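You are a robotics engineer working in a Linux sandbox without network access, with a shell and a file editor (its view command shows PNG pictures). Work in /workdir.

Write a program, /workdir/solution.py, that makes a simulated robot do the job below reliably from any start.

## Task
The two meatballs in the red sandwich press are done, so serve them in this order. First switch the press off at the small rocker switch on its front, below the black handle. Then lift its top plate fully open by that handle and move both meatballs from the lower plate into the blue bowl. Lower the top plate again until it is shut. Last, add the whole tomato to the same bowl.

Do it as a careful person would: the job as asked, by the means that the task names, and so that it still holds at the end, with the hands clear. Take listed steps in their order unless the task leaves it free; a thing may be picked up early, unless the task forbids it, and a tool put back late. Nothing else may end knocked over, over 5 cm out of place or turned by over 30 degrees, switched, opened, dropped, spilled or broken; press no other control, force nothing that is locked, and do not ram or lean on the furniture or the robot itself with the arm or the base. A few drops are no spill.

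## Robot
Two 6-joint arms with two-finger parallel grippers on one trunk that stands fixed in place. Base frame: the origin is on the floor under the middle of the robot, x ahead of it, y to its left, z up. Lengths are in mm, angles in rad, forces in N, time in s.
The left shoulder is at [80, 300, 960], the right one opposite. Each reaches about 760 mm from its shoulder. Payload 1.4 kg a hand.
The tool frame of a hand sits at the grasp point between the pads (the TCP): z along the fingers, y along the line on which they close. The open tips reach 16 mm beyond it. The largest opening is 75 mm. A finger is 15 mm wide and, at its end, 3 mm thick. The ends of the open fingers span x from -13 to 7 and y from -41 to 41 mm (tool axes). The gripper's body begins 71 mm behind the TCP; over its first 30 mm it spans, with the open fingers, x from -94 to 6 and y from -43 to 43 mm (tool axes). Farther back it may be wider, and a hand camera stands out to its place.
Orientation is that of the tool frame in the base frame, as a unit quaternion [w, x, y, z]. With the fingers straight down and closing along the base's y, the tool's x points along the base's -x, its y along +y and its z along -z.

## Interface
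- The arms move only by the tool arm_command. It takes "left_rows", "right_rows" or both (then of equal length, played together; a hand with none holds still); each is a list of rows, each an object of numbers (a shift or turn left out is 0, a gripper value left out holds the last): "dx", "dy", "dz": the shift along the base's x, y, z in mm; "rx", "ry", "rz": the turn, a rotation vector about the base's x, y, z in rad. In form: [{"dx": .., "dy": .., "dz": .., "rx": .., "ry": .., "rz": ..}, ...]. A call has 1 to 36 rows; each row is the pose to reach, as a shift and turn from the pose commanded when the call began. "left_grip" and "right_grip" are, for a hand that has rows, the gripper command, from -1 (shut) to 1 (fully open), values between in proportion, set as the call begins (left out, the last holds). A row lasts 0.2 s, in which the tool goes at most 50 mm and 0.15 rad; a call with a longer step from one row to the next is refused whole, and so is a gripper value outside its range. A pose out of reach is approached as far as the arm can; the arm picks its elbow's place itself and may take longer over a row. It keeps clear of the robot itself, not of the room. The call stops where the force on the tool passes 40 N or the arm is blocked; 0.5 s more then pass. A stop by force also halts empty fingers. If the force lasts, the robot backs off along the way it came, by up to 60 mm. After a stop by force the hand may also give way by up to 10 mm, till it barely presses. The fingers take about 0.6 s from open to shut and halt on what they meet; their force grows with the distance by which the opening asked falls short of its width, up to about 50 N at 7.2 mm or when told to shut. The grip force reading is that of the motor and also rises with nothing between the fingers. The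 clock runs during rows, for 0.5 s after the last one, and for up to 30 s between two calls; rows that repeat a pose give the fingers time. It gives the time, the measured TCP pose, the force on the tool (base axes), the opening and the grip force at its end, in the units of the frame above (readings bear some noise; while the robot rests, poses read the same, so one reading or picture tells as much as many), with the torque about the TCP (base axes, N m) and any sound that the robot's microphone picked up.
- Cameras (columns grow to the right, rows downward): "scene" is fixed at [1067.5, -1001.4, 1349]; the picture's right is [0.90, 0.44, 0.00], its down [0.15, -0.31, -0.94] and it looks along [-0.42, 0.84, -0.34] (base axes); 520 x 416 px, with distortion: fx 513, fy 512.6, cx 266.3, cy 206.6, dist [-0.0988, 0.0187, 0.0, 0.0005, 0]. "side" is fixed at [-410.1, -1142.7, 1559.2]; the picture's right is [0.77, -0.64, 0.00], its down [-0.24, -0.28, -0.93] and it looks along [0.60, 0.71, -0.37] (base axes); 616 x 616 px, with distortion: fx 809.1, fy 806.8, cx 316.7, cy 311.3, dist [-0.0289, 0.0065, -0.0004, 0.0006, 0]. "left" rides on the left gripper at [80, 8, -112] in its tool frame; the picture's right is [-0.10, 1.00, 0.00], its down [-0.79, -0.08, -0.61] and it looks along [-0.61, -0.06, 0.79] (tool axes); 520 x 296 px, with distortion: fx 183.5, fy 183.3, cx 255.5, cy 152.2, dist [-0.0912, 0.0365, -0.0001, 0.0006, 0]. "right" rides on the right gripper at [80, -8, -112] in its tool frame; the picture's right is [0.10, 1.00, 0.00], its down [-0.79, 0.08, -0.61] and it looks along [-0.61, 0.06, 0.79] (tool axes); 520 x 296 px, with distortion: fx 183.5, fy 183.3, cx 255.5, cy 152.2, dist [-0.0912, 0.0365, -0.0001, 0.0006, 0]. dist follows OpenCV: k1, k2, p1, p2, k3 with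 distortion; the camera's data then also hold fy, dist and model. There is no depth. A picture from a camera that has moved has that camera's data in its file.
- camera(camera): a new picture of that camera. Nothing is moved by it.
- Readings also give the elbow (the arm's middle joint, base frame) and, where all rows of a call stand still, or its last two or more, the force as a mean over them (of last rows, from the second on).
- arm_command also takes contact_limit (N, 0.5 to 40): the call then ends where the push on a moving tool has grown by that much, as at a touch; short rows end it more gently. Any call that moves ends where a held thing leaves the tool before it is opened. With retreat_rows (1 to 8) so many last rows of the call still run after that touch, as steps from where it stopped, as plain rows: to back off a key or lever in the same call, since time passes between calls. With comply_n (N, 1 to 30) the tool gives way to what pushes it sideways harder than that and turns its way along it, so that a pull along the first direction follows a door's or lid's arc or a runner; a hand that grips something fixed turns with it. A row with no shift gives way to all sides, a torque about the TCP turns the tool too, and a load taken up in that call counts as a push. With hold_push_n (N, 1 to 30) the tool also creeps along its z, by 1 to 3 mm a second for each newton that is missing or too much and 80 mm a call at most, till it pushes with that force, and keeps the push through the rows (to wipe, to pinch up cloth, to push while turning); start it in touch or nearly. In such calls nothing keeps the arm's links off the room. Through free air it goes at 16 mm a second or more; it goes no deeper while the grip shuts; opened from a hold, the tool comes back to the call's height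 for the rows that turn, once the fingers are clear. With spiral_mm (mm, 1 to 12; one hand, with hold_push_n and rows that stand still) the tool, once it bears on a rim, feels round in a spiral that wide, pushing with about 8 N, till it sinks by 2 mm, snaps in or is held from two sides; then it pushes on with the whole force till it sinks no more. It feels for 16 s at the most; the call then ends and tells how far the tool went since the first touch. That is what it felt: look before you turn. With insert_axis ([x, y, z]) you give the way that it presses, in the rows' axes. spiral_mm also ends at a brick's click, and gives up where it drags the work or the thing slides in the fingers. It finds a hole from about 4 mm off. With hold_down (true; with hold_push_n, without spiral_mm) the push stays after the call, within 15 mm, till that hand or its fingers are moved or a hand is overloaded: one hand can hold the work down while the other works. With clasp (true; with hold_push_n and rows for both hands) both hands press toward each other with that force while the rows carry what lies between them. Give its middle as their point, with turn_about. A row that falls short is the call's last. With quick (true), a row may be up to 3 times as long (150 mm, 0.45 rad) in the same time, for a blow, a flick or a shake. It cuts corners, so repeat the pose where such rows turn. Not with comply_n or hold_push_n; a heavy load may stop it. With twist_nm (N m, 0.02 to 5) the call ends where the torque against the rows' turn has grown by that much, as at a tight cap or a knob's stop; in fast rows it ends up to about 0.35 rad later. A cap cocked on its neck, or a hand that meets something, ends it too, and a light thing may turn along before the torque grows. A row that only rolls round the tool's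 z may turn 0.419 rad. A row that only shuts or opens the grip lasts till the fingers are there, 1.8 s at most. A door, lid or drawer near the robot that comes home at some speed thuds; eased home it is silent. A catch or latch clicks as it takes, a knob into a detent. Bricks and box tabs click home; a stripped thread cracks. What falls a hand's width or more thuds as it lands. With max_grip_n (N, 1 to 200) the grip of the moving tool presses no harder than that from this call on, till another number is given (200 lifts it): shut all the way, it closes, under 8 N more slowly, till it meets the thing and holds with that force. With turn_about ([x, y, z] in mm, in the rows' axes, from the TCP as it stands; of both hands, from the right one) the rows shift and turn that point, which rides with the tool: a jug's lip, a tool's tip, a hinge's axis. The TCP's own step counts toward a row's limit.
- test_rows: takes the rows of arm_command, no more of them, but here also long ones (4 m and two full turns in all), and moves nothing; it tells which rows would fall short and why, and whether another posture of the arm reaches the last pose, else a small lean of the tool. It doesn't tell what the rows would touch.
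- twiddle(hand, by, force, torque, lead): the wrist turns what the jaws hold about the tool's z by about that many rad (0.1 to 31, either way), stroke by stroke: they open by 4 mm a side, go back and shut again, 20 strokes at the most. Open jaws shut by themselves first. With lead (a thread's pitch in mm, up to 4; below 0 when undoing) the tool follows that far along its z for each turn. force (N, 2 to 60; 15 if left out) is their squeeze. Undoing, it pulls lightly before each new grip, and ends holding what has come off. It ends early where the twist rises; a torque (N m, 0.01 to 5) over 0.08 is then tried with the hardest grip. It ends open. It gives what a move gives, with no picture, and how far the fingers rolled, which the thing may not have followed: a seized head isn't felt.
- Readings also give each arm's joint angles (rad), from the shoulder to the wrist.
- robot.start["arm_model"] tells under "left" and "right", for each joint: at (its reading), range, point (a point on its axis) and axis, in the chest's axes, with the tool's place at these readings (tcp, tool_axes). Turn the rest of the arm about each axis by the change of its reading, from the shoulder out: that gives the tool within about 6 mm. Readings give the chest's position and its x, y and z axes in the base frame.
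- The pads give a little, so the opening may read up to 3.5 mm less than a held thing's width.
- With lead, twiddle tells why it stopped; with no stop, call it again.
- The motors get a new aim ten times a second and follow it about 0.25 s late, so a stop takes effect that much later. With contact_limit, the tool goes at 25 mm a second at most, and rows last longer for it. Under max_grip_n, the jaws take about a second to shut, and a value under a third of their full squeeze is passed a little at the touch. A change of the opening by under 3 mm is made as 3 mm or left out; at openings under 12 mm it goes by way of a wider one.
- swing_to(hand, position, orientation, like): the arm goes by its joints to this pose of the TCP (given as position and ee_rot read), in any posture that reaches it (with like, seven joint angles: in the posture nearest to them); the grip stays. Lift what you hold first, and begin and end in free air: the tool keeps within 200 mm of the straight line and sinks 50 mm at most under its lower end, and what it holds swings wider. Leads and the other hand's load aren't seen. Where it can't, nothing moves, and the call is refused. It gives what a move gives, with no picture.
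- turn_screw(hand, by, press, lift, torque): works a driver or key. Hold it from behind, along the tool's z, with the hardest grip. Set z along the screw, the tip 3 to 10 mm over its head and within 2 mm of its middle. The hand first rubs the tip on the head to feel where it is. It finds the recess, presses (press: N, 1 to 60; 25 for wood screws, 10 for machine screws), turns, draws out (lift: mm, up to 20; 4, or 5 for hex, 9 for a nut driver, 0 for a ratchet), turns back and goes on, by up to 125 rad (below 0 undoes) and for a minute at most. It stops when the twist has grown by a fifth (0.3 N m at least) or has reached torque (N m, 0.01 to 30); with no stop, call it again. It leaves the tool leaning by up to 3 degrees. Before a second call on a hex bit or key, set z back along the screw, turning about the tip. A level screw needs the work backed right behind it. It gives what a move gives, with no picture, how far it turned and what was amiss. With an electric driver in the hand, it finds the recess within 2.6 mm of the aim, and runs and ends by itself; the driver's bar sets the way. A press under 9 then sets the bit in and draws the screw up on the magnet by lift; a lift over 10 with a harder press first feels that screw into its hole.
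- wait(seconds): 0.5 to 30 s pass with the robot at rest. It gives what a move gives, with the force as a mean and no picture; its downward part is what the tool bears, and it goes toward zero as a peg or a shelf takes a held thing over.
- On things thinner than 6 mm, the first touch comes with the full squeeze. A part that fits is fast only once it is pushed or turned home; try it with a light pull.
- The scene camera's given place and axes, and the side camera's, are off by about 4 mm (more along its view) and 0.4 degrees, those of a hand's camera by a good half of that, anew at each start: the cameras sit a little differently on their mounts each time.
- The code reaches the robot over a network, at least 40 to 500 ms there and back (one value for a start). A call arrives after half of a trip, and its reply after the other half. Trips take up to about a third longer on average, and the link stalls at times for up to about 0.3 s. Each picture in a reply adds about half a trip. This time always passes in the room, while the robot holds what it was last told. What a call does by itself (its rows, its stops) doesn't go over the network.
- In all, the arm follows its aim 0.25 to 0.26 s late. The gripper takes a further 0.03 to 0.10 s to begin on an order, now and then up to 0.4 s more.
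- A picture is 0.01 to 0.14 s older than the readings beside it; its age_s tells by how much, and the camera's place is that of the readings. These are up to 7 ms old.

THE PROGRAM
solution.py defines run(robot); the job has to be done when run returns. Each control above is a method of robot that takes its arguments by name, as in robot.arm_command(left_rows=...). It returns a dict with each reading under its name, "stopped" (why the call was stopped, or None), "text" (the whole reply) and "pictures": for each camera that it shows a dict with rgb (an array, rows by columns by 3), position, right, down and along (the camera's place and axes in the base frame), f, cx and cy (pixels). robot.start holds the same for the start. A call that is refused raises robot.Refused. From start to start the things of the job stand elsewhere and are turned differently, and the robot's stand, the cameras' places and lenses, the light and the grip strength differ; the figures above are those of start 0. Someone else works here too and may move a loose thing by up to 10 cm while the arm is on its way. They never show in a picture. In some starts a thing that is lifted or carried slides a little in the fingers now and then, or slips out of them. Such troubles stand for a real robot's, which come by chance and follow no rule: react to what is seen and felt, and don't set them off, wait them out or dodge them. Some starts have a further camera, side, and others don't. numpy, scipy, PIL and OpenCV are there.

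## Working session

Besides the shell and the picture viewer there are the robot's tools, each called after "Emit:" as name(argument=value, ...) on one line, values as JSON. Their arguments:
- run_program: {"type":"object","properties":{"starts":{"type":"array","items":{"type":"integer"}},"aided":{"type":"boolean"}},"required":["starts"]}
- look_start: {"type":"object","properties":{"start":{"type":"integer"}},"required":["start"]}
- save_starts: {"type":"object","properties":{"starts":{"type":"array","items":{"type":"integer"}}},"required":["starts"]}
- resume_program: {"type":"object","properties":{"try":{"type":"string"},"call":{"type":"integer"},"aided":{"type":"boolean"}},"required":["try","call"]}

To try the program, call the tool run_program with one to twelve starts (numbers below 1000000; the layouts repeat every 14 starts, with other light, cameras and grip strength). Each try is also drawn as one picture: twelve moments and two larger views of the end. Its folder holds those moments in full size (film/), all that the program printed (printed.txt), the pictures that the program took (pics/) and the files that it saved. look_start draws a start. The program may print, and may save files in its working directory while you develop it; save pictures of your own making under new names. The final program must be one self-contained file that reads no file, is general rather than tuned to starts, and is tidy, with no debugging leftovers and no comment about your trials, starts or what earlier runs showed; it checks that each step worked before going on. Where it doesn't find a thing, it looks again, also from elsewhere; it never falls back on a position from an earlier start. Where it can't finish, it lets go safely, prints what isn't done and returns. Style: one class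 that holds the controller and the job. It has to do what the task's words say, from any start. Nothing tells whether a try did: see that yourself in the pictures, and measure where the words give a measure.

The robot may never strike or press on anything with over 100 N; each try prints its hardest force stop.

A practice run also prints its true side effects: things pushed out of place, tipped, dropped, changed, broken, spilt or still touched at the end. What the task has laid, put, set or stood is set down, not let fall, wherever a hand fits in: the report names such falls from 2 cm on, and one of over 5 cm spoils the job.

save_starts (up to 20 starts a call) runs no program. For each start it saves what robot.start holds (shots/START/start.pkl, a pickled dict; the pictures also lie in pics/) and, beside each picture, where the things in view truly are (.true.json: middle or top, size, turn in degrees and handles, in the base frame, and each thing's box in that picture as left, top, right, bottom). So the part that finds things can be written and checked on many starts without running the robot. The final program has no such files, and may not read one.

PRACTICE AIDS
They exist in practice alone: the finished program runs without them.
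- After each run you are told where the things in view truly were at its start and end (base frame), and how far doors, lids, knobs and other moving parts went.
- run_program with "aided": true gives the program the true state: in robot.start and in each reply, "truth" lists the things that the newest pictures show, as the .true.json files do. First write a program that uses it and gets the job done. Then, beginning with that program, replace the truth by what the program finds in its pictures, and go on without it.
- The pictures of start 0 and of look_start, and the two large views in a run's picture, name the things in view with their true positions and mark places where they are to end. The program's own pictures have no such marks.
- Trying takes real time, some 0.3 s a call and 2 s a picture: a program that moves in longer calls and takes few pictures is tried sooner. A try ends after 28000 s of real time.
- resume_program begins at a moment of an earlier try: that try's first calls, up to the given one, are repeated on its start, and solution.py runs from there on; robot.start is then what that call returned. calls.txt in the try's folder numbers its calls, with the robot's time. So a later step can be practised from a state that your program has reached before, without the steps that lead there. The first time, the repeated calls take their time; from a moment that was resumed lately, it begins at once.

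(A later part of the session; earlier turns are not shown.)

```bash
cd /workdir; cat src/c_job.py
```

```text
    # ---- The switch ----

    def leading_tip(self, axes):
        """The point of the shut fingertips that is nearest the press's front, in the tool frame."""
        corners = grid((-8, 7), (-3, 3), [0])
        weights = np.exp(self.press()[:3, 1] @ axes @ corners.T)
        return weights @ corners / weights.sum(-1, keepdims=True) + (0, 0, 16)

    def switch_pose(self, axes, gap):
        """The pose(s) with the fingertips this far before the rocker: level with it when near, above it when far."""
        level = min(gap, 14)
        point = apply(self.press(), ROCKER + (0, -level, 0)) - (gap - level) * axes[..., 2]
        return holding(axes, point, self.leading_tip(axes))

    def plan_switch(self):
        """The tool axes that meet the rocker as squarely as the things around it allow."""
        square = (self.state[3] + np.pi / 2, 0, 0)

        def merit(options):
            poses = [self.switch_pose(aim(*(options + square).T), gap) for gap in (0, 14, 40, 70)]
            room = np.min([self.room_at("right", pose, 0, ("base", "rocker")) for pose in poses], 0)
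            return 0.5 * np.minimum(room, 14) - 4 * options[:, 0] ** 2 - 6 * options[:, 1] ** 2

        option, best = self.search((-0.8, 0.25, -2), (0.8, 1.05, 2), merit)
        if best < -5:
            raise RuntimeError("there is no way to the switch")
        return aim(*(option + square))

    def lamp_lit(self):
        """Whether the pilot lamp beside the switch shines, from a picture that has it in plain sight."""
        for attempt in range(6):
            view = self.look_at("right", apply(self.press(), LAMP), 30) if attempt else self.look("right")
            camera = np.linalg.inv(self.press()) @ self.camera_pose(view, self.state)
            patch = LAMP + grid(np.arange(-4, 4.1, 0.5), [0], np.arange(-4, 4.1, 0.5))
            eye, pixels = camera[:3, 3], project(view, within(camera, patch))
            hidden = pick_pixels(view["robot"] | self.things_mask(view, self.things), pixels, True).any()
            handle = [part for name, part in press_parts(self.state[LID_ANGLE]).items() if "handle" in name]
            hidden |= any(ray_gap(part, eye, unit(patch - eye), 0, norm(patch - eye)).min() < 0 for part in handle)
            if view["aligned"] and not hidden and unit(LAMP - eye)[1] > 0.4:
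                return pick_pixels(view["rgb"].min(2), pixels, 0).max() > 150
        raise RuntimeError("the lamp of the press can't be seen")

    def press_rocker(self, axes, height):
        """Brings the fingertips onto the rocker, this much above the usual place, and presses till it clicks."""
        for gap in (30, 14, 8):
            view = self.look("right")
            if gap > 14 and (self.notice_moves(view) or not view["aligned"]):
                return
            self.line_to("right", frame(at=height * UP) @ self.switch_pose(axes, gap))
        tip, resting, pressed = self.leading_tip(axes), self.aims["right"], 0
        for _ in range(25):
            aside, gap, rise = ROCKER + height * UP - within(self.press(), apply(self.tool("right"), tip))
            if "click" in self.reading.get("heard", "") or gap < -9.5 or pressed > 30:
                break
            if np.hypot(aside, rise) < 2.3:
                inward = 2.5
            elif rise > 0 and gap < 3:
                inward = 1  # tips that slide down the rocker are led back up while they press
            else:
                inward = np.clip(gap - 5, -4, 2.5)  # others are lined up in front of it first
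            self.nudge("right", self.press()[:3, :3] @ np.clip((aside, inward, rise), -4, 4))
            pressed += inward
        self.command("right", np.linspace(self.aims["right"], resting, 4)[1:])
        self.line_to("right", self.switch_pose(axes, 14))

    def switch_off(self):
        for height in (0, -1.2, 1.5, -2.5, 0, 3, -4):
            axes = self.plan_switch()
            ready = self.switch_pose(axes, 70)
            self.grip("right", 0, 20)
            if self.room_at("right", self.backed(ready[None], 60), 0, ()) > 15:
                self.travel("right", self.backed(ready, 60))
            if self.look_for_moves() or self.notice_moves(self.look("right")):
                continue
            if self.travel("right", self.switch_pose(axes, 70)):
                self.press_rocker(axes, height)
            self.line_to("right", self.switch_pose(axes, 70))
            self.check_press()
            if not self.lamp_lit():
                return
        raise RuntimeError("the lamp of the press is still lit")

    # ---- The lid ----

    def handle_pose(self, plan, angle, depth):
        """The pose(s) of the left hand at a lid angle, with the bar this deep between the fingers."""
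        along, yaw, roll, pitch_shut, pitch_open = np.asarray(plan).T
        pitch = pitch_shut + (pitch_open - pitch_shut) * angle / OPEN
        axes = self.press()[:3, :3] @ spin((-1, 0, 0), pitch) @ aim(np.pi / 2 + yaw, 0, roll)
        bar = apply(self.press() @ lid_pose(angle), BAR) + np.multiply.outer(along, self.press()[:3, 0])
        return holding(axes, bar, (-8, 0, -depth))

    def plan_lid(self):
        """Where and how to hold the bar so that it turns in the fingers as little as the reach allows."""
        plans = grid((-60, -30, 0, 30), *(np.radians(degrees) for degrees in (
            (-24, -16, -8, 0, 8, 16, 24), (-90, 90), np.arange(0, 51, 5), np.arange(-10, 61, 5))))
        poses = [(angle, 12) for angle in np.linspace(SHUT - 0.04, OPEN + 0.04, 7)] + [(SHUT, -45), (OPEN, -45)]
        for angle, depth in poses:
            plans = plans[self.solve("left", self.handle_pose(plans, angle, depth), 0.1)[1]]
        plans = plans[np.argsort(plans[:, 3] - plans[:, 4] + 2 * plans[:, 1] ** 2)]
        for batch in np.array_split(plans, len(plans) // 60 + 1):
            for angle, depth in poses:
                joints = self.solve("left", self.handle_pose(batch, angle, depth))[0]
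                batch = batch[self.room("left", joints, BAR_OPENING, lid_angle=angle) > 6]
            if len(batch):
                return batch[0]
        raise RuntimeError("the handle is out of reach")

    def take_handle(self, plan, depth):
        """Grips the bar with the left hand. Returns whether it has it."""
        self.grip("left", BAR_OPENING)
        if not self.travel("left", self.handle_pose(plan, self.state[LID_ANGLE], -45)):
            return False
        for step in (-18, depth):
            if not (self.look("left")["aligned"]
                    and self.line_to("left", self.handle_pose(plan, self.state[LID_ANGLE], step))):
                return False
        self.grip("left", 30)
        self.grip("left", 0, 15, 4)
        self.lid_aim = self.state[LID_ANGLE]
        return self.has_handle()

    def has_handle(self):
        return abs(self.width("left") - 2 * BAR_RADIUS) < 7

    def swing_lid(self, plan, depth, goal, pace):
        """Takes the bar along its arc to a lid angle, and sees where the lid is. Returns whether it is still held."""
        tools = [self.handle_pose(plan, angle, depth) for angle in np.linspace(self.lid_aim, goal, 10)]
        stopped = self.follow("left", self.solve("left", np.array(tools))[0], pace)
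        bars = np.array([within(self.press(), apply(self.tool("left"), (-8, 0, -depth - 4))), BAR]) - HINGE
        now, shut = np.arctan2(bars[:, 2], -bars[:, 1])
        self.lid_aim, self.state[LID_ANGLE] = goal, np.clip(now - shut, SHUT, OPEN)
        self.doubt(LID_ANGLE, 0.05)
        self.look(self.fixed_cameras[0])
        return not stopped and self.has_handle()

    def leave_handle(self):
        """Opens the left hand and draws it straight back from the bar."""
        self.release("left", BAR_OPENING)
        self.line_to("left", self.tool("left") @ frame(at=(0, 0, -65)))
        self.grip("left", WIDEST)

    def see_lid(self):
        """Lets go of the handle and measures the lid's angle, from afar and from near by."""
        self.leave_handle()
        self.check_press()
        self.look_at("left", apply(self.press() @ lid_pose(self.state[LID_ANGLE]), (0, -100, 90)), 130)
        return self.state[LID_ANGLE]

    def lead_lid(self, depth, stages):
        """Takes the handle and leads the lid through stages (degrees, pace). Returns the plan if it still has it."""
        plan, way = self.plan_lid(), np.sign(stages[-1][0] - stages[0][0])
        self.look_at("left", apply(self.press() @ lid_pose(self.state[LID_ANGLE]), BAR), 100)
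        if not self.take_handle(plan, depth):
            return None
        for degrees, pace in stages:
            angle = np.radians(degrees)
            if way * (angle - self.lid_aim) > 0 and not self.swing_lid(plan, depth, angle, pace):
                return None
        return plan

    def open_lid(self):
        """Eases the lid onto its stop and keeps hold of it, since letting go jolts the press and its load."""
        self.work_with("left")
        for _ in range(4):
            plan = self.lead_lid(10, ((25, 14), (55, 14), (86, 14), (94, 6), (98, 2.5)))
            for _ in range(0 if plan is None else 9):
                short = OPEN - self.state[LID_ANGLE]
                if short < np.radians(0.4):
                    return
                if not self.swing_lid(plan, 10, self.lid_aim + np.clip(0.8 * short, 0.008, 0.025), 1.5):
                    break
            if self.see_lid() > OPEN - np.radians(1.5):
                return
        raise RuntimeError("the top plate did not open fully")

    def shut_lid(self):
        self.work_with("left")
        for _ in range(4):
            self.lead_lid(4, ((75, 14), (45, 14), (14, 14), (6, 6), (-2, 2.5)))
            if self.see_lid() < SHUT + np.radians(1.2):
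                return
        raise RuntimeError("the top plate did not shut")

    # ---- The food ----

    @staticmethod
    def backed(tools, distance):
        """Tool pose(s) drawn back along the fingers and upward."""
        return frame(at=distance * unit(UP - tools[..., :3, 2])) @ tools

    def within_reach(self, tool, give):
        """The pose, drawn back along the fingers by up to this much if the arm can't take it."""
        tools = tool @ frame(at=np.linspace(0, -give, 7)[:, None] * UP)
        return tools[self.solve(self.hand, tools)[1].argmax()]

    def step_to(self, tool, pace):
        """Moves the hand at work a short way, and back at once if it meets something. Returns whether it got there."""
        before = self.aims[self.hand]
        if self.line_to(self.hand, tool, pace) and norm((self.tool(self.hand) - tool)[:3, 3]) < 15:
            return True
        self.command(self.hand, np.linspace(self.aims[self.hand], before, 4)[1:])
        return False

    def approach(self, goal, name, backs, give):
        """Comes up to a pose step by step, looking before each. The pose goes with the named thing, if any.
        Returns False if the way is barred, if that thing is not seen, or if something has moved or slipped."""
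        planned, hold, shift = self.things.get(name), self.hold, np.zeros(3)
        if not self.travel(self.hand, self.backed(goal, backs[0])) or self.look_for_moves():
            return False
        for back in (*backs[1:], 0, 0, 0):
            if self.held and not self.has_held():
                return False
            view, sunk = self.look(self.hand), 0
            if self.held:
                self.see_held(view)
                sunk = max(goal[2, :3] @ (hold - self.hold), 0)
            if name:
                seen = self.confirm(view, name)
                shift = self.things[name] - planned
                if norm(shift) > 15 or not seen and (back == backs[1] or self.gone(view, name)):
                    return False
            if back and self.notice_moves(view):
                return False
            end = self.within_reach(frame(at=shift + sunk * UP) @ goal, give)
            if (np.abs(within(self.tool(self.hand), end[:3, 3])) < (3.5, 4, 4.5)).all():
                break
            if not self.step_to(self.backed(end, back), 12 if back else 5):
                if back:
                    return False
                goal = self.backed(goal, 4)  # it touches down early
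        return True

    def has_held(self):
        return abs(self.width(self.hand) - 2 * size_of(self.held)[0]) < 10

    def held_place(self):
        return apply(self.tool(self.hand), self.hold)

    def fall(self):
        """How far the held thing is above where it would come to rest."""
        place = self.held_place()
        return place[2] - self.resting_height(self.held, place[None], self.bearers(self.held))[0]

    def rise(self):
        """Draws the hand back and up from where it has been working."""
        tool = self.tool(self.hand)
        for distance in (70, 40, 20):
            if self.solve(self.hand, self.backed(tool, distance))[1]:
                self.line_to(self.hand, self.backed(tool, distance))
                return

    def plan_pick(self, hand, name):
        """The pose that takes a thing from as steeply above as there is room for, or None."""
        opening, _, offset = GRASPS[kind_of(name)]
        ahead = (self.heading_to(hand, self.things[name]), 0, 0)

        def tools_of(options):
            return holding(aim(*(options + ahead).T), self.things[name], offset)

        def merit(options):
            tools = tools_of(options)
            room = np.min([self.room_at(hand, self.backed(tools, back), opening, [name]) - 0.05 * back
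                           for back in (0, 30, 75)], 0)
            return (np.minimum(room, 4) + 0.1 * np.minimum(room, 12) - 12 * np.abs(tools[:, 2, 1])
                    - 8 * self.stretch(hand, tools) ** 2 - (options - (0, 1.15, 0)) ** 2 @ (0.5, 2, 0.3))

        option, best = self.search((-1.2, 0.3, -1.8), (1.2, np.pi / 2, 1.8), merit)
        return tools_of(option) if best > (-3 if hand == "right" and name in MEATBALLS else -8) else None

    def pick(self, name):
        """Takes a thing in the right hand, or in the left if only that reaches it. Returns whether it is held."""
        opening, force, _ = GRASPS[kind_of(name)]
        for hand in ("right", "left"):
            goal = self.plan_pick(hand, name)
            if goal is not None:
                break
        else:
            raise RuntimeError(f"the {kind_of(name)} is out of reach")
        self.work_with(hand)
        self.grip(hand, opening)
        if self.approach(goal, name, (75, 40, 16), 4):
            self.held, self.taken_from = name, self.things[name]
            self.hold = within(self.tool(hand), self.things[name]) * (1, 0, 1)
            self.grip(hand, 0, force, 8)
            if not self.has_held():
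                self.release(hand, opening)
        self.rise()
        if self.held:
            self.see_held(self.look(hand))
        return self.held is not None

    def plan_place(self, middle, reach):
        """The pose that sets the held thing down near a point, as low as the hand gets there, or None."""
        ahead, width = (self.heading_to(self.hand, middle), 0, 0), self.width(self.hand) + 8
        lowest, served = self.resting_height(self.held, middle[None])[0], self.served()

        def tools_of(options):
            places = middle + options[:, 3:] * (1, 1, 0) / np.maximum(norm(options[:, 3:5]) / reach, 1)[:, None]
            places[:, 2] = self.resting_height(self.held, places, served) + options[:, 5]
            return holding(aim(*(options[:, :3] + ahead).T), places, self.hold), places

        def merit(options):
            tools, places = tools_of(options)
            room = np.min([self.room_at(self.hand, self.backed(tools, back), width, ["held"] * (back < 12) + served)
                           for back in (0, 12, 30, 60)], 0)
            piling = sum(np.maximum(20 - norm((places - self.things[other])[:, :2]), 0)
                         for other in served if self.held in MEATBALLS)
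            return (20 * np.minimum(room - 4, 0) + 0.3 * np.minimum(room, 10) - 0.7 * (places[:, 2] - lowest) - piling
                    - 0.6 * options[:, 5] - 15 * np.abs(tools[:, 2, 1]) - 60 * self.stretch(self.hand, tools) ** 2
                    - (options[:, :3] - (0, 1.1, 0)) ** 2 @ (1, 2, 1))

        option, best = self.search((-1, 0.2, -1.6, -reach, -reach, 1), (1, np.pi / 2, 1.6, reach, reach, 45), merit)
        return tools_of(option[None])[0][0] if best > (-75 if self.hand == "right" else -25) else None

    def put(self, goal, name=None):
        """Takes the held thing to a pose and lets go. Returns whether the hand is empty, also if by a slip."""
        arrived = self.approach(goal, name, (60, 25, 10), 12) and self.fall() < 42
        self.things[self.held] = self.held_place()
        if not arrived:
            self.grip(self.hand, 0, GRASPS[kind_of(self.held)][1], 6)
        if arrived or not self.has_held():
            self.release(self.hand, min(self.width(self.hand) + 10, WIDEST) if arrived else WIDEST)
        self.rise()
        return self.held is None

    def handover_place(self):
        """A free place on the lower plate, as near as may be to the right arm."""
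        places = apply(self.press(), grid(np.arange(-100, 101, 10), (-85, -65), [PLATE_TOP + BALL]))
        for other in set(self.things) - {self.held}:
            places = places[norm(places - self.things[other]) > 65]
        return places[norm(places - self.arms["right"]["point"][0]).argmin()]

    def deliver(self):
        """Sets the held thing down in the bowl. A left hand that can't get there leaves it for the right one."""
        for _ in range(5):
            goal, name = self.plan_place(self.things["bowl"], 47 - size_of(self.held)[0]), "bowl"
            if goal is None and self.hand == "left" and self.held in MEATBALLS:
                goal, name = self.plan_place(self.handover_place(), 1), None
            if goal is None:
                raise RuntimeError("the bowl is out of reach")
            if self.put(goal, name):
                return
            self.find("bowl")
        raise RuntimeError("the hand did not get to the bowl")

    def spot_pile(self, view):
        """Notes both meatballs' places if this picture and a fixed camera show one on the other in the bowl."""
        (lower, upper), before = MEATBALLS, dict(self.things)
        self.things.pop(lower, None)
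        places = self.things["bowl"] + grid(*[np.arange(-16, 17, 2)] * 2, [0])
        places[:, 2] = self.resting_height(lower, places) + PILE
        if self.spot(view, upper, places) and any(self.confirm(self.look(name), upper) for name in self.fixed_cameras):
            self.things[lower] = self.things[upper] - PILE * UP
            return True
        self.things = before
        return False

    def find_meatballs(self):
        """Finds both meatballs afresh: in the bowl, on the plate, or wherever else they have got to."""
        last = [self.things.pop(name) for name in MEATBALLS if name in self.things]
        plate = apply(self.press(), (0, -30, PLATE_TOP))
        for site in ["bowl"] * any(map(self.in_bowl, last)) + ["plate", "bowl", "plate"]:
            view = self.find("bowl") if site == "bowl" else self.look_at("right", plate, 110, steep=1)
            around, reach = (self.things["bowl"], 42) if site == "bowl" else (plate, 170)
            if all(name in self.things or self.spot(view, name, self.resting_places(name, around, reach))
                   for name in MEATBALLS):
                return
            if site == "bowl" and sum(map(self.in_bowl, last)) == 2 and self.spot_pile(view):
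                return
        for name in MEATBALLS:
            if name not in self.things:
                self.find(name)

    def serve_meatballs(self):
        for _ in range(10):
            self.work_with("right")
            self.grip("right", WIDEST)
            self.find_meatballs()
            waiting = [name for name in MEATBALLS
                       if name not in self.served() or self.things[name][2] > self.things["bowl"][2] + BALL]
            if not waiting:
                return
            if self.pick(min(waiting, key=lambda name: norm(self.things[name] - self.things["bowl"]))):
                if len(waiting) == 1:
                    self.give_up_handle()
                self.deliver()
        raise RuntimeError("the meatballs could not be moved")

    def serve_tomato(self):
        for _ in range(7):
            self.work_with("right")
            self.find("bowl")
            self.find("tomato")
            if "tomato" in self.served():
                return
            if self.pick("tomato"):
                self.deliver()
        raise RuntimeError("the tomato could not be moved")

    # ---- The job ----

    def let_go(self):
        """Ends safely: what the hands hold is lowered and let go of, and they are taken out of the way."""
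        for step in (self.set_down, self.give_up_handle, lambda: self.park(self.hand)):
            try:
                step()
            except Exception as trouble:
                print(f"While letting go: {trouble}.")

    def set_down(self):
        """Puts a held thing back where it was taken from, or else lowers it where the hand is."""
        goal = self.held and self.plan_place(self.taken_from, 1)
        if self.held and (goal is None or not self.put(goal)):
            self.line_to(self.hand, frame(at=-self.fall() * UP) @ self.tool(self.hand), 6)
            self.release(self.hand, WIDEST)
            self.rise()

    def give_up_handle(self):
        if self.on_handle("left"):
            self.leave_handle()
            self.park("left")

    def serve(self):
        steps = [("find the press, the bowl and the tomato", self.survey),
                 ("switch the press off", self.switch_off),
                 ("open the top plate", self.open_lid),
                 ("move the meatballs into the bowl", self.serve_meatballs),
                 ("shut the top plate", self.shut_lid),
                 ("add the tomato to the bowl", self.serve_tomato),
                 ("take the hand clear", lambda: self.park(self.hand))]
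        for number, (_, step) in enumerate(steps):
            try:
                step()
            except Exception as trouble:  # whatever the trouble, the hands must end empty and clear
                self.let_go()
                print(f"Stopped: {trouble}. Not done: {'; '.join(words for words, _ in steps[number:])}.")
                return
        print("The meatballs and the tomato are in the bowl; the press is off and shut.")


def run(robot):
    Server(robot).serve()
```

```bash
cd /workdir; sed -n 285,348p src/b_ctl.py
```

```text
        places[:, 2] = self.resting_height(name, places, self.bearers(name))
        return places

    def in_bowl(self, point):
        return "bowl" in self.things and norm((point - self.things["bowl"])[:2]) < 45

    def served(self):
        """The things that were last seen in the bowl."""
        return [name for name, at in self.things.items() if name not in ("bowl", self.held) and self.in_bowl(at)]

    def confirm(self, view, name):
        """Whether the picture shows a thing at its last place."""
        place = self.things[name].copy()
        if name not in self.served():
            place[2] = self.resting_height(name, place[None])[0]
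        return self.measure(view, name, place, self.spreads[name])

    def spot_near(self, view, name):
        return self.spot(view, name, self.resting_places(name, self.things[name], 130))

    def spot_anywhere(self, view, name):
        return self.spot(view, name, self.resting_places(name, (620, 0), 480))

    def gone(self, view, name):
        """Whether the picture plainly shows that a thing is no longer at its last place."""
        camera, steps = self.camera_pose(view, self.state), np.linspace(-0.5, 0.5, 3) * size_of(name)[0]
        places = self.things[name] + grid(steps, steps, steps)
        scores, _, in_sight = blob_scores(view, self.cover(view, name), camera, kind_of(name), places)
        return in_sight.min() > 0.6 and scores.max() < 0.25 and self.past_press(camera[:3, 3], places).all()

    def notice_moves(self, view):
        """Finds those things again that are gone from their places. Returns whether there were any."""
        return any([self.gone(view, name) and self.spot_near(view, name)
                    for name in sorted(set(self.things) - {self.held, *self.served()})])

    def look_for_moves(self):
        """Whether a fixed camera shows that things have been moved. Their new places are noted."""
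        return any([self.notice_moves(self.look(camera)) for camera in self.fixed_cameras])

    # ---- Planning ----

    def solve(self, hand, tools, margin=0.0):
        """The joint angles for tool pose(s), and whether the arm can take them with this margin."""
        arm = self.arms[hand]
        joints, spare = inverse(arm, tools)
        read = joints - self.state[ERROR[hand]]
        inside = ((read > arm["range"][:, 0] + margin) & (read < arm["range"][:, 1] - margin)).all(-1)
        return joints, inside & (spare > 0.3) & (elbow_bend(arm, read) > 0.24 + margin)

    def room(self, hand, joints, width, ignore=(), lid_angle=None):
        """The least distance of the arm, the hand and what it holds from everything else."""
        spheres = hand_spheres(hand, width)
        if self.held and hand == self.hand and "held" not in ignore:
            spheres = np.vstack([spheres, (*self.hold, size_of(self.held)[0])])
        centres, radii = arm_spheres(self.arms[hand], joints, spheres)
        gap, on_press = centres[..., 2] - self.state[2], within(self.press(), centres)
        if self.press_found:
            near = box_gap(box((-150, -195, 0), (150, 240, 385), 0), on_press) < radii + 50
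            parts = press_parts(self.state[LID_ANGLE] if lid_angle is None else lid_angle)
            gap[near] = np.min([gap[near]] + [box_gap(parts[name], on_press[near]) for name in parts
                                              if name not in ignore], 0)
        for name in set(self.things) - {self.held, *ignore}:
            away = norm(centres - self.things[name]) - size_of(name)[0]
            if name == "bowl":
```

```bash
cd /workdir; cat src/a_geo.py
```

```text
"""Serves the meatballs from the sandwich press, and then the tomato, into the blue bowl.

The outline of the press is matched in every picture. A Kalman filter turns these matches into the
press's pose, its lid angle and the errors of the joint readings and cameras, so that the hands are
steered by where they truly are. Lengths are in mm, angles in rad unless said otherwise.
"""

import itertools

import cv2
import numpy as np
from scipy.linalg import block_diag
from scipy.ndimage import map_coordinates
from scipy.spatial.distance import cdist
from scipy.spatial.transform import Rotation

UP = np.array([0.0, 0.0, 1.0])

# The robot.
HANDS = ("left", "right")
JOINTS = [0, 1, 3, 4, 5, 6]
FRICTION = np.radians([0.17, 0.55, 0.45, 0.33, 0.3, 0.27])  # how far a joint rests behind its aim
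READING_ERROR = np.radians([1.2, 2.2, 2.2, 2.8, 2.2, 3.0])
STRETCHED = 0.6  # with less bend in the elbow than this, the forearm follows its motor late
WIDEST = 75.0
ARMS_APART = 25.0  # kept between the arms, on top of the usual distance from things
# A finger's section along the tool's z: z, its far edge in x (the near one is at 7), thickness.
FINGER = np.array([(-62, -62, 25), (-50, -60, 23), (-25, -35, 10), (0, -19, 4.5), (16, -8, 3)], float)

# The press, in its own frame: x along the hinge, y from front to back, z up from the table.
HINGE = np.array([0.0, 118.0, 71.0])
BASE = ((-149.9, -130.0, 7.8), (149.9, 98.8, 45.2), 17.8)  # corner, corner, rounding
LID = ((-148.8, -129.2, 74.1), (148.8, 97.7, 117.9), 19.5)
PLATE_X, PLATE_FRONT, PLATE_BACK, PLATE_TOP = 138.4, -117.9, 85.0, 59.0
BASE_SEAM, LID_SEAM = 44.9, 75.6
BAR = np.array([0.0, -182.9, 85.0])
BAR_RADIUS, HANDLE_X, HANDLE_BEND = 10.3, 105.8, 27.6
BAR_OPENING = 54.0  # fingers this far apart pass between the bar and the lid
ROCKER = np.array([110.3, -140.5, 37.3])  # the upper end of the rocker, where a push switches off
LAMP = np.array([85.4, -130.4, 25.6])
SHUT, AJAR, OPEN = 0.0, np.radians(8), np.radians(100.6)
USUAL_TABLE = 740.0

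# The loose things: colour, and outline as (radius, height over the middle).
RED, DARK, BLUE, BROWN, PALE = range(5)
BALL, PILE = 15.5, 33.0  # a meatball's radius, and how much higher it lies on top of the other
SHAPES = {
    "bowl": (BLUE, np.array([(27, -28), (29, -24), (41, -14), (48, -1), (52, 14), (55.5, 27.5)])),
    "tomato": (RED, np.array([(15, -25.5), (23, -22), (28.5, -16), (31.8, -8), (32.7, 0), (31.8, 8),
                              (28.5, 16), (23, 22), (15, 25.5)])),
    "meatball": (BROWN, BALL * np.sin(np.linspace(-1.5, 1.5, 13)[:, None] + [np.pi / 2, 0])),
}
MEATBALLS = ("meatball 1", "meatball 2")
ROUGHNESS = {"bowl": 0.8, "tomato": 0.9, "meatball": 1.4}  # how far the true outline may stray
SWELL = {"bowl": 0.7, "tomato": 0.9, "meatball": 3.0}  # how much larger or smaller the thing may look
# How each is taken: the fingers' opening, their force, and where in the tool its middle is to be.
GRASPS = {"meatball": (52.0, 3.0, np.array([-1.0, 0, 6.5])), "tomato": (WIDEST, 4.5, np.array([-4.0, 0, 2]))}

# The filter's state: press (x, y, z, turn), lid angle, joint or camera errors, hand cameras' shifts.
PRESS, LID_ANGLE, STATES = np.arange(4), 4, 35
ERROR = {name: 5 + 6 * k + np.arange(6) for k, name in enumerate(HANDS + ("scene", "side"))}
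MOUNT = {hand: 29 + 3 * k + np.arange(3) for k, hand in enumerate(HANDS)}


# ---- Frames and cameras ----

def norm(v):
    return np.linalg.norm(v, axis=-1)


def unit(v):
    return np.asarray(v, float) / np.maximum(norm(v), 1e-9)[..., None]


def spin(axis, angle):
    """The rotation(s) by angle about a unit axis."""
    cross, angle = np.cross(np.eye(3), axis), np.asarray(angle, float)[..., None, None]
    return np.eye(3) + np.sin(angle) * cross + (1 - np.cos(angle)) * (cross @ cross)


def turn(vector):
    return Rotation.from_rotvec(vector).as_matrix()


def turn_between(a, b):
    """The rotation vector that turns frame a into frame b."""
    return Rotation.from_matrix(b[..., :3, :3] @ np.swapaxes(a[..., :3, :3], -1, -2)).as_rotvec()


def frame(axes=np.eye(3), at=(0, 0, 0)):
    axes, at = np.asarray(axes, float), np.asarray(at, float)
    pose = np.zeros(np.broadcast_shapes(axes.shape[:-2], at.shape[:-1]) + (4, 4))
    pose[..., :3, :3], pose[..., :3, 3], pose[..., 3, 3] = axes, at, 1
    return pose


def frame_of_axes(axes, at):
    return frame(Rotation.from_matrix(np.array(axes, float).T).as_matrix(), at)


def apply(pose, points):
    points = np.asarray(points, float)
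    if points.ndim == 1:
        return pose[..., :3, :3] @ points + pose[..., :3, 3]
    return points @ np.swapaxes(pose[..., :3, :3], -1, -2) + pose[..., None, :3, 3]


def within(pose, points):
    """The points in the coordinates of one frame."""
    return (points - pose[:3, 3]) @ pose[:3, :3]


def aim(yaw, pitch, roll):
    """Tool axes with the fingers heading along yaw, dipping by pitch and rolled about themselves."""
    return spin(UP, yaw) @ spin((0, 1, 0), np.pi / 2 + pitch) @ spin(UP, roll)


def holding(axes, point, offset):
    """The tool pose(s) with these axes that have the point at this offset in the tool."""
    return frame(axes, point - (axes @ np.asarray(offset, float)[..., None])[..., 0])


def grid(*ranges):
    return np.stack(np.meshgrid(*ranges, indexing="ij"), -1).reshape(-1, len(ranges)).astype(float)


def circle(count):
    angles = np.arange(count) * 2 * np.pi / count
    return np.column_stack([np.cos(angles), np.sin(angles)])


def project(view, points):
    """Pixels of points that are given in the camera's frame."""
    depth = np.maximum(points[..., 2], 1e-3)
    x, y = np.clip(points[..., 0] / depth, -4, 4), np.clip(points[..., 1] / depth, -4, 4)
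    k1, k2, p1, p2, k3 = view.get("dist", np.zeros(5))
    r = x * x + y * y
    gain = 1 + r * (k1 + r * (k2 + r * k3))
    x, y = x * gain + 2 * p1 * x * y + p2 * (r + 2 * x * x), y * gain + p1 * (r + 2 * y * y) + 2 * p2 * x * y
    return np.stack([view["f"] * x + view["cx"], view.get("fy", view["f"]) * y + view["cy"]], -1)


def pick_pixels(image, pixels, outside):
    """The image's values at the nearest pixels, or `outside` beyond its border."""
    height, width = image.shape
    col, row = np.rint(pixels[..., 0]).astype(int), np.rint(pixels[..., 1]).astype(int)
    inside = (col > 0) & (col < width - 1) & (row > 0) & (row < height - 1)
    return np.where(inside, image[row.clip(0, height - 1), col.clip(0, width - 1)], outside)


# ---- Arms ----

def arm_of(start, hand):
    """The geometry of one arm in the base frame."""
    model, chest = start["arm_model"][hand], frame_of_axes(start["chest axes"], start["chest position"])
    arm = {key: np.array(model[key], float)[JOINTS] for key in ("at", "range", "point", "axis")}
    point = arm["point"] = apply(chest, arm["point"])
    axis = arm["axis"] = unit(arm["axis"] @ chest[:3, :3].T)
    tool = arm["tool"] = chest @ frame_of_axes(model["tool_axes"], model["tcp"])
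    wrist = point[4] + axis[4] * (axis[4] @ (point[5] - point[4]))
    arm.update(wrist=within(tool, wrist), jut=norm((point[1] - point[0])[:2]), sign=np.ones(6), zero=np.zeros(6),
               lengths=norm(np.diff([point[1], point[2], point[3], wrist], axis=0)))
    plain = inverse(arm, tool)[0]
    arm["sign"] = np.sign(np.diag(inverse(arm, tool_pose(arm, arm["at"] + 0.05 * np.eye(6)))[0] - plain))
    arm["zero"] = arm["at"] - arm["sign"] * plain
    outward = -axis[4] * np.sign(axis[4] @ tool[:3, 0])
    arm["bulk"] = [np.linspace(point[1], point[2], 7), np.linspace(point[2], point[3], 7),
                   np.array([(point[3] + wrist) / 2, wrist + 35 * outward, wrist + 68 * outward])]
    return arm


def link_moves(arm, joints):
    """For each link, the motion that takes it from the model's posture to these joint angles."""
    moves, change = [np.eye(4)], joints - arm["at"]
    for k, (point, axis) in enumerate(zip(arm["point"], arm["axis"])):
        axes = spin(axis, change[..., k])
        moves.append(moves[-1] @ frame(axes, point - axes @ point))
    return moves[1:]


def tool_pose(arm, joints):
    return link_moves(arm, joints)[-1] @ arm["tool"]


def inverse(arm, tool):
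    """The elbow-up joint angles for tool pose(s), and the reach that is left over."""
    upper, fore, hand = arm["lengths"]
    x, y, z = np.moveaxis(apply(tool, arm["wrist"]) - [*arm["point"][0, :2], arm["point"][1, 2]], -1, 0)
    heading = np.arctan2(y, x)
    axes = spin(UP, -heading) @ tool[..., :3, :3]
    pitch, yaw = np.arctan2(-axes[..., 2, 2], axes[..., 0, 2]), np.arcsin(axes[..., 1, 2].clip(-1, 1))
    roll = np.arctan2(axes[..., 1, 0], axes[..., 1, 1])
    out, up = np.hypot(x, y) - arm["jut"] - hand * np.cos(pitch), z + hand * np.sin(pitch)
    bend = np.arccos(np.clip((out ** 2 + up ** 2 - upper ** 2 - fore ** 2) / (2 * upper * fore), -1, 1))
    lift = np.arctan2(up, out) + np.arctan2(fore * np.sin(bend), upper + fore * np.cos(bend))
    plain = np.stack([heading, lift, bend, pitch + lift - bend, yaw, roll], -1)
    return arm["zero"] + arm["sign"] * plain, upper + fore - np.hypot(out, up)


def elbow_bend(arm, joints):
    return (joints[..., 2] - arm["zero"][2]) * arm["sign"][2]


def hand_spheres(hand, width):
    """Spheres (x, y, z, radius) that fill a gripper and its camera, in the tool frame."""
    camera = np.array([86, 8.5 if hand == "left" else -8.5, -120])
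    spheres = [(*centre, 11) for centre in grid(np.linspace(-84, -2, 6), np.linspace(-35, 35, 5), (-72, -91))]
    spheres += [(-44, 0, z, 32) for z in (-115, -140, -165)]
    spheres += [(*centre, 11) for centre in np.linspace((0, 0, -120), camera, 5)] + [(*camera, 19)]
    for z in (14, 8, 2, -4, -11, -19, -28, -39, -52):
        far, radius = np.interp(z, (-62, 0, 16), (-94, -21, -8)), np.interp(z, FINGER[:, 0], FINGER[:, 2]) / 2
        for x in np.linspace(far + radius, 7.5 - radius, 3 if z > 5 else 5):
            spheres += [(x, side * (width / 2 + radius), z, radius) for side in (-1, 1)]
    return np.array(spheres, float)


def arm_spheres(arm, joints, spheres):
    """Centres and radii of spheres that fill the arm and hand at these joint angles."""
    moves = link_moves(arm, joints)
    centres = [apply(move, points) for move, points in zip(moves[1:], arm["bulk"])]
    centres = np.concatenate(centres + [apply(moves[-1] @ arm["tool"], spheres[:, :3])], -2)
    return centres, np.r_[np.full(centres.shape[-2] - len(spheres), 42.0), spheres[:, 3]]


# ---- Shapes ----

def box(low, high, rounding, pose=np.eye(4)):
    """A rounded box: the frame of its middle, the half sizes of its core, and its rounding."""
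    low, high = np.array(low, float), np.array(high, float)
    return pose @ frame(at=(low + high) / 2), np.maximum((high - low) / 2 - rounding, 0), rounding


def box_gap(part, points):
    pose, half, rounding = part
    beyond = np.abs(within(pose, points)) - half
    return norm(np.maximum(beyond, 0)) + np.minimum(beyond.max(-1), 0) - rounding


def ray_gap(part, eye, rays, near, far):
    """By how much each ray misses a rounded box between two distances."""
    pose, half, rounding = part
    eye, rays = within(pose, eye), rays @ pose[:3, :3]
    for _ in range(10):
        middle = np.broadcast_to((near + far) / 2, len(rays))
        point = eye + rays * middle[:, None]
        miss = point - np.clip(point, -half, half)
        past = (miss * rays).sum(1) > 0
        near, far = np.where(past, near, middle), np.where(past, middle, far)
    return norm(miss) - rounding


def bowl_gap(points):
    """Distance from the bowl's wall, for points given from its middle."""
    wall = np.vstack([(0, -23), (22, -22), SHAPES["bowl"][1][2:] - (1.5, 0)])
    flat = np.stack([norm(points[..., :2]), points[..., 2]], -1)
    gaps = [norm(flat - a - np.clip((flat - a) @ step / (step @ step), 0, 1)[..., None] * step)
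            for a, step in zip(wall, np.diff(wall, axis=0))]
    return np.min(gaps, 0) - 2


def lid_pose(angle):
    axes = spin((-1, 0, 0), angle)
    return frame(axes, HINGE - axes @ HINGE)


def press_pose(state):
    return frame(spin(UP, state[3]), state[:3])


def press_parts(angle):
    lid, cut = lid_pose(angle), 0.62 * HANDLE_BEND
    parts = {"base": box(*BASE), "lid": box(*LID, lid),
             "rocker": box(ROCKER + (-8, 0, -21), ROCKER + (8, 12, 1), 1),
             "plate": box((-PLATE_X, PLATE_FRONT, BASE_SEAM - 4), (PLATE_X, PLATE_BACK, PLATE_TOP), 1),
             "top plate": box((-PLATE_X, PLATE_FRONT, PLATE_TOP + 4), (PLATE_X, PLATE_BACK, LID_SEAM + 4), 1, lid),
             "hinge": box((-85, 92, 38), (85, 131, 82), 4)}
    half = np.array([(HANDLE_X, 55, 0), (HANDLE_X, cut, 0), (HANDLE_X - cut, 0, 0)])
    corners = BAR + np.vstack([half, half[::-1] * (-1, 1, 1)])
    for k, (a, step) in enumerate(zip(corners, np.diff(corners, axis=0))):
        pose = lid @ frame(spin(UP, np.arctan2(step[1], step[0])), a + step / 2)
        parts[f"handle {k}"] = pose, np.array([norm(step) / 2, 0, 0]), BAR_RADIUS
    return parts


def kind_of(name):
    return name.split()[0]


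def size_of(name):
    """A loose thing's radius and half height."""
    return SHAPES[kind_of(name)][1].max(0)


def round_surface(name):
    """Points all over a loose thing, from its middle."""
    return np.vstack([np.c_[radius * circle(48), np.full(48, height)] for radius, height in SHAPES[kind_of(name)][1]])


def tube_outline(centres, along, radius, eye):
    """Where lines of sight graze a tube with these centres and directions: points and normals."""
    sight = eye - centres
    across = sight - along * (sight * along).sum(-1, keepdims=True)
    length = np.maximum(norm(across), radius + 1e-3)[:, None]
    aside = np.sqrt(length ** 2 - radius ** 2) * np.cross(along, across)
    normals = np.vstack([(radius * across + side * aside) / length ** 2 for side in (-1, 1)])
    return np.tile(centres, (2, 1)) + radius * normals, normals


def box_outline(part, eye, step):
    """The outline of a rounded box as seen from the eye: points and normals."""
    pose, half, rounding = part
    eye, points, normals = within(pose, eye), [], []
    for signs in grid(*[(-1, 1)] * 3):
        corner = half * signs
        sight, share = unit(eye - corner), min(rounding / norm(eye - corner), 1)
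        across = unit(np.cross(sight, (0.1, 0.2, 1)))
        ring = share * sight + np.sqrt(1 - share ** 2) * circle(24) @ [across, np.cross(sight, across)]
        ring = ring[(ring * signs >= 0).all(1)]
        points.append(corner + rounding * ring)
        normals.append(ring)
        for k in np.flatnonzero((signs > 0) & (half > 2)):
            along = np.eye(3)[k]
            centres = corner - np.arange(0, 2 * half[k], step)[:, None] * along
            point, normal = tube_outline(centres, along, rounding, eye)
            outer = (normal * signs >= -1e-6).all(1)
            points.append(point[outer])
            normals.append(normal[outer])
    return apply(pose, np.vstack(points)), np.vstack(normals) @ pose[:3, :3].T


def handle_outline(lid, eye, step):
    """The outline of the handle as seen from the eye: points and normals."""
    straight, bend = np.arange(step / 2, HANDLE_X - HANDLE_BEND, step), np.linspace(0, np.pi / 2, 7)
    leg = np.arange(HANDLE_BEND + step, 45, step)
    x = np.r_[straight, HANDLE_X - HANDLE_BEND * (1 - np.sin(bend)), np.full(len(leg), HANDLE_X)]
    y = np.r_[0 * straight, HANDLE_BEND * (1 - np.cos(bend)), leg]
    centres = apply(lid, BAR + np.column_stack([np.r_[-x[::-1], x], np.r_[y[::-1], y], np.zeros(2 * len(x))]))
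    along = unit(np.gradient(centres, axis=0))
    sideways = np.abs((unit(eye - centres) * along).sum(1)) < 0.95
    return tube_outline(centres[sideways], along[sideways], BAR_RADIUS, eye)


def seam_lines(pose, height, facing, eye, step):
    """Where a red shell meets its black plate, on the sides that face the eye: points and normals."""
    corners = apply(pose, [(-PLATE_X, PLATE_BACK, height), (-PLATE_X, PLATE_FRONT, height),
                           (PLATE_X, PLATE_FRONT, height), (PLATE_X, PLATE_BACK, height)])
    points, normals, face = [], [], facing * pose[:3, 2]
    for corner, side in zip(corners, np.diff(corners, axis=0)):
        line = corner + np.arange(12, norm(side) - 10, step)[:, None] * unit(side)
        sight, out = unit(eye - line), np.cross(unit(side), pose[:3, 2])
        normal = unit(np.cross(sight, side))
        shown = (sight @ out > 0.25) & (sight @ face > 0.08)
        points.append(line[shown])
        normals.append((normal * np.sign(normal @ (face - out))[:, None])[shown])
    return np.vstack(points), np.vstack(normals)


def press_edges(angle, eye, step=7):
    """The edges of the press that show from the eye: points, normals, colours, and which are on the lid."""
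    parts, lid = press_parts(angle), lid_pose(angle)
    points, normals = box_outline(parts["lid"], eye, step)
    upward = normals @ lid[:3, 2]
    grazing = (upward > 0.965) & ((normals - upward[:, None] * lid[:3, 2]) @ (eye - parts["lid"][0][:3, 3]) < 0)
    edges = []
    for own, colour, on_lid, (points, normals) in (
            (("base",), RED, False, box_outline(parts["base"], eye, step)),
            (("lid",), RED, True, (points[~grazing], normals[~grazing])),
            (("handle",), DARK, True, handle_outline(lid, eye, step)),
            (("base", "plate"), RED, False, seam_lines(np.eye(4), BASE_SEAM, 1, eye, step)),
            (("lid", "top plate"), RED, True, seam_lines(lid, LID_SEAM, -1, eye, step))):
        distance, shown = norm(points - eye), np.ones(len(points), bool)
        inner, outer = unit(points - 2 * normals - eye), unit(points + 0.006 * distance[:, None] * normals - eye)
        for name, part in parts.items():
            if not name.startswith(own):
                alike = len(own) == 1 and (colour == RED) == (name in ("base", "lid", "rocker"))
                shown &= ray_gap(part, eye, inner, 0, distance) > 1
                shown &= ray_gap(part, eye, outer, 0, distance + 500 * alike) > 1
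        edges.append((points[shown], normals[shown], np.full(shown.sum(), colour), np.full(shown.sum(), on_lid)))
    return [np.concatenate(column) for column in zip(*edges)]


def round_edges(kind, centre, eye):
    """The outline of a loose thing as seen from the eye: points (from its middle) and normals."""
    surface, sight = round_surface(kind), unit(centre - eye)
    across = unit(np.cross(sight, UP + 1e-4))
    normals = circle(48) @ [across, np.cross(sight, across)]
    rays = surface + centre - eye
    points = surface[np.argmax((rays / (rays @ sight)[:, None]) @ normals.T, 0)]
    sharp = (points[:, 2] > 20) | (kind != "bowl")  # the bowl's wall mirrors the table, so only its rim counts
    return points[sharp], normals[sharp]


def finger_edges(width):
    """The edges of the fingers that their own camera sees sharply, in the tool frame: points and normals."""
    lines = (((7, 1.3, 12), (7, 6.15, -14), (0, 1, 0)), ((7, 10.2, -24), (7, 18.6, -44), (0, 1, 0)),
             ((-19.1, 0, 0), (-35.2, 0, -25), (0, -1, 0)))
    points = np.vstack([np.linspace(a, b, 8) for a, b, _ in lines]) + (0, width / 2, 0)
    normals = np.repeat([normal for _, _, normal in lines], 8, axis=0)
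    return np.vstack([points, points * (1, -1, 1)]), np.vstack([normals, normals * (1, -1, 1)])


# ---- Pictures ----

def colour_maps(rgb):
    """For each colour, a level that grows with it and the pixels that have it, after white balance."""
    image = rgb.astype(np.float32)
    palest = image.min(2)
    white = image[palest >= np.percentile(palest, 85)].mean(0)
    r, g, b = np.moveaxis(image * np.clip(white.mean() / white, 0.8, 1.25), -1, 0)
    bright = np.maximum(np.maximum(r, g), b)
    red, warmth = r - g - 0.6 * np.abs(g - b), (r - g) / (bright + 25)
    return (np.stack([red, -bright, b - 1.3 * r, 200 * warmth]),
            np.stack([red > 0.28 * bright + 6, (bright < 120) & (red < 0.2 * bright + 10),
                      (b - r > 0.15 * bright + 4) & (b >= g - 2) | (bright < 30) & (b > r - 4),
                      (warmth > 0.18) & (warmth < 0.5), (palest > 75) & (palest > 0.65 * bright)]))


def hull_mask(view, points, grow):
    """The pixels covered by the convex hull of points in the camera's frame."""
    mask = np.zeros(view["rgb"].shape[:2], np.uint8)
    points = points[points[:, 2] > 0.1 * norm(points)]
    if len(points) > 2:
        hull = cv2.convexHull(np.rint(project(view, points)).astype(np.int32))
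        cv2.fillConvexPoly(mask, hull, 1)
        cv2.polylines(mask, [hull], True, 1, 2 * grow + 1)
    return mask > 0


def edge_shifts(view, hidden, pixels, across, colours, reach):
    """For each expected edge: how far off the picture has it, whether it has it, whether it can be seen."""
    steps = np.arange(-reach - 3, reach + 3.01, 0.5)
    line = pixels[:, None] + across[:, None] * steps[:, None]
    where = [np.broadcast_to(colours[:, None], line.shape[:2]), line[..., 1], line[..., 0]]
    level, coloured = (map_coordinates(view[key], where, float, order=1, mode="nearest") for key in ("level", "has"))
    blind = pick_pixels(hidden, line, True)
    inner = (level[:, :-12] + level[:, 2:-10] + level[:, 3:-9]) / 3
    outer = (level[:, 12:] + level[:, 10:-2] + level[:, 9:-3]) / 3
    slope, steps = level[:, 4:-8] - level[:, 8:-4], steps[6:-6]
    good = (inner - outer > 0.33 * np.abs(inner) + 7) & (slope > 6) & (coloured[:, :-12] + coloured[:, 2:-10] > 0.9)
    good &= ~(blind[:, :-12] | blind[:, 6:-6] | blind[:, 12:])
    good[:, 1:-1] &= (slope[:, 1:-1] >= slope[:, :-2]) & (slope[:, 1:-1] > slope[:, 2:])
    score = (good * np.sqrt(np.abs(slope)) * np.exp(-0.5 * (steps / reach) ** 2))[:, 1:-1]
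    rows, best = np.arange(len(pixels)), score.argmax(1) + 1
    before, peak, after = slope[rows, best - 1], slope[rows, best], slope[rows, best + 1]
    shift = steps[best] + 0.25 * np.clip((before - after) / np.minimum(before - 2 * peak + after, -1e-6), -1, 1)
    middle = blind.shape[1] // 2
    return shift, score.max(1) > 0, ~blind[:, middle - 6:middle + 7].any(1)


def fit_edges(view, hidden, model, prior, cov, free, guess=None, noise=2.5, roughness=0.6):
    """A robust Kalman update that lays a model's edges on the picture's.

    model(state) gives the edges' colours and a function that places their points, moved out along
    their normals by a given length, in the camera's frame for any state near by. Returns the state,
    its covariance, the number of points that match and their share of those that can be seen.
    """
    state, known, reach = (prior if guess is None else guess).copy(), np.linalg.inv(cov), None
    for _ in range(12):
        colours, place = model(state)
        points = place(state, 0)
        if len(points) < 8:
            return prior, cov, 0, 0.0
        pixels = project(view, points)
        across = unit(project(view, place(state, 0.3)) - pixels)
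        slopes = np.zeros((len(points), len(state)))
        for k in free:
            nudged = state + 1e-5 * (np.arange(len(state)) == k)
            slopes[:, k] = ((project(view, place(nudged, 0)) - pixels) * across).sum(1) / 1e-5
        spread = np.sqrt(((slopes @ cov) * slopes).sum(1))[~pick_pixels(hidden, pixels, True)]
        if len(spread) < 8:
            return prior, cov, 0, 0.0
        blur = np.hypot(0.5, roughness * view["f"] / norm(points))
        settled = reach is not None and reach <= 4
        reach = np.clip(3 * np.percentile(spread, 75), 4, 30) if reach is None else max(0.65 * reach, 3.5)
        span = np.rint(max(reach, 2.5 * np.median(blur)))
        shift, found, seen = edge_shifts(view, hidden, pixels, across, colours, span)
        change = np.zeros(len(state))
        for tolerance in (0.6, 0.36, 0.24, 0.15, 0.15):
            misfit = (shift - slopes @ change) / np.maximum(tolerance * reach, 1.5 * blur)
            weight = found / (1 + misfit ** 2) ** 2 / (noise * blur) ** 2
            information = known + slopes.T @ (slopes * weight[:, None])
            change = np.linalg.solve(information, slopes.T @ (weight * shift) + known @ (prior - state))
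        state += change
        if settled:
            break
    matches = (found & seen & (np.abs(shift - slopes @ change) < 2.2 * blur)).sum()
    return state, np.linalg.inv(information), matches, matches / max(seen.sum(), 1)


def blob_scores(view, hidden, camera, kind, centres):
    """For each place: how much it looks like this kind of thing, with its colour within and not around it,
    how much of what lies around it is pale, and how much of it is in sight."""
    colour, (radius, height) = SHAPES[kind][0], size_of(kind)
    sight = unit(centres - camera[:3, 3])
    across = unit(np.cross(sight, UP + 1e-4))
    tall = np.hypot(radius * sight[:, 2], height * norm(sight[:, :2]))
    axes = np.stack([radius * across, tall[:, None] * np.cross(sight, across)], 1)
    inner, outer = (project(view, within(camera, centres[:, None] + pattern @ axes))
                    for pattern in (np.vstack([0.3 * circle(5), 0.75 * circle(12)]), 1.45 * circle(16)))

    def share(pixels, has, least=0.6):
        seen = ~pick_pixels(hidden, pixels, True)
        return (pick_pixels(view["has"][has], pixels, False) & seen).mean(1) / np.maximum(seen.mean(1), least)

    in_sight = 1 - pick_pixels(hidden, inner, True).mean(1)
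    return share(inner, colour) - share(outer, colour), share(outer, PALE, 1), in_sight
```

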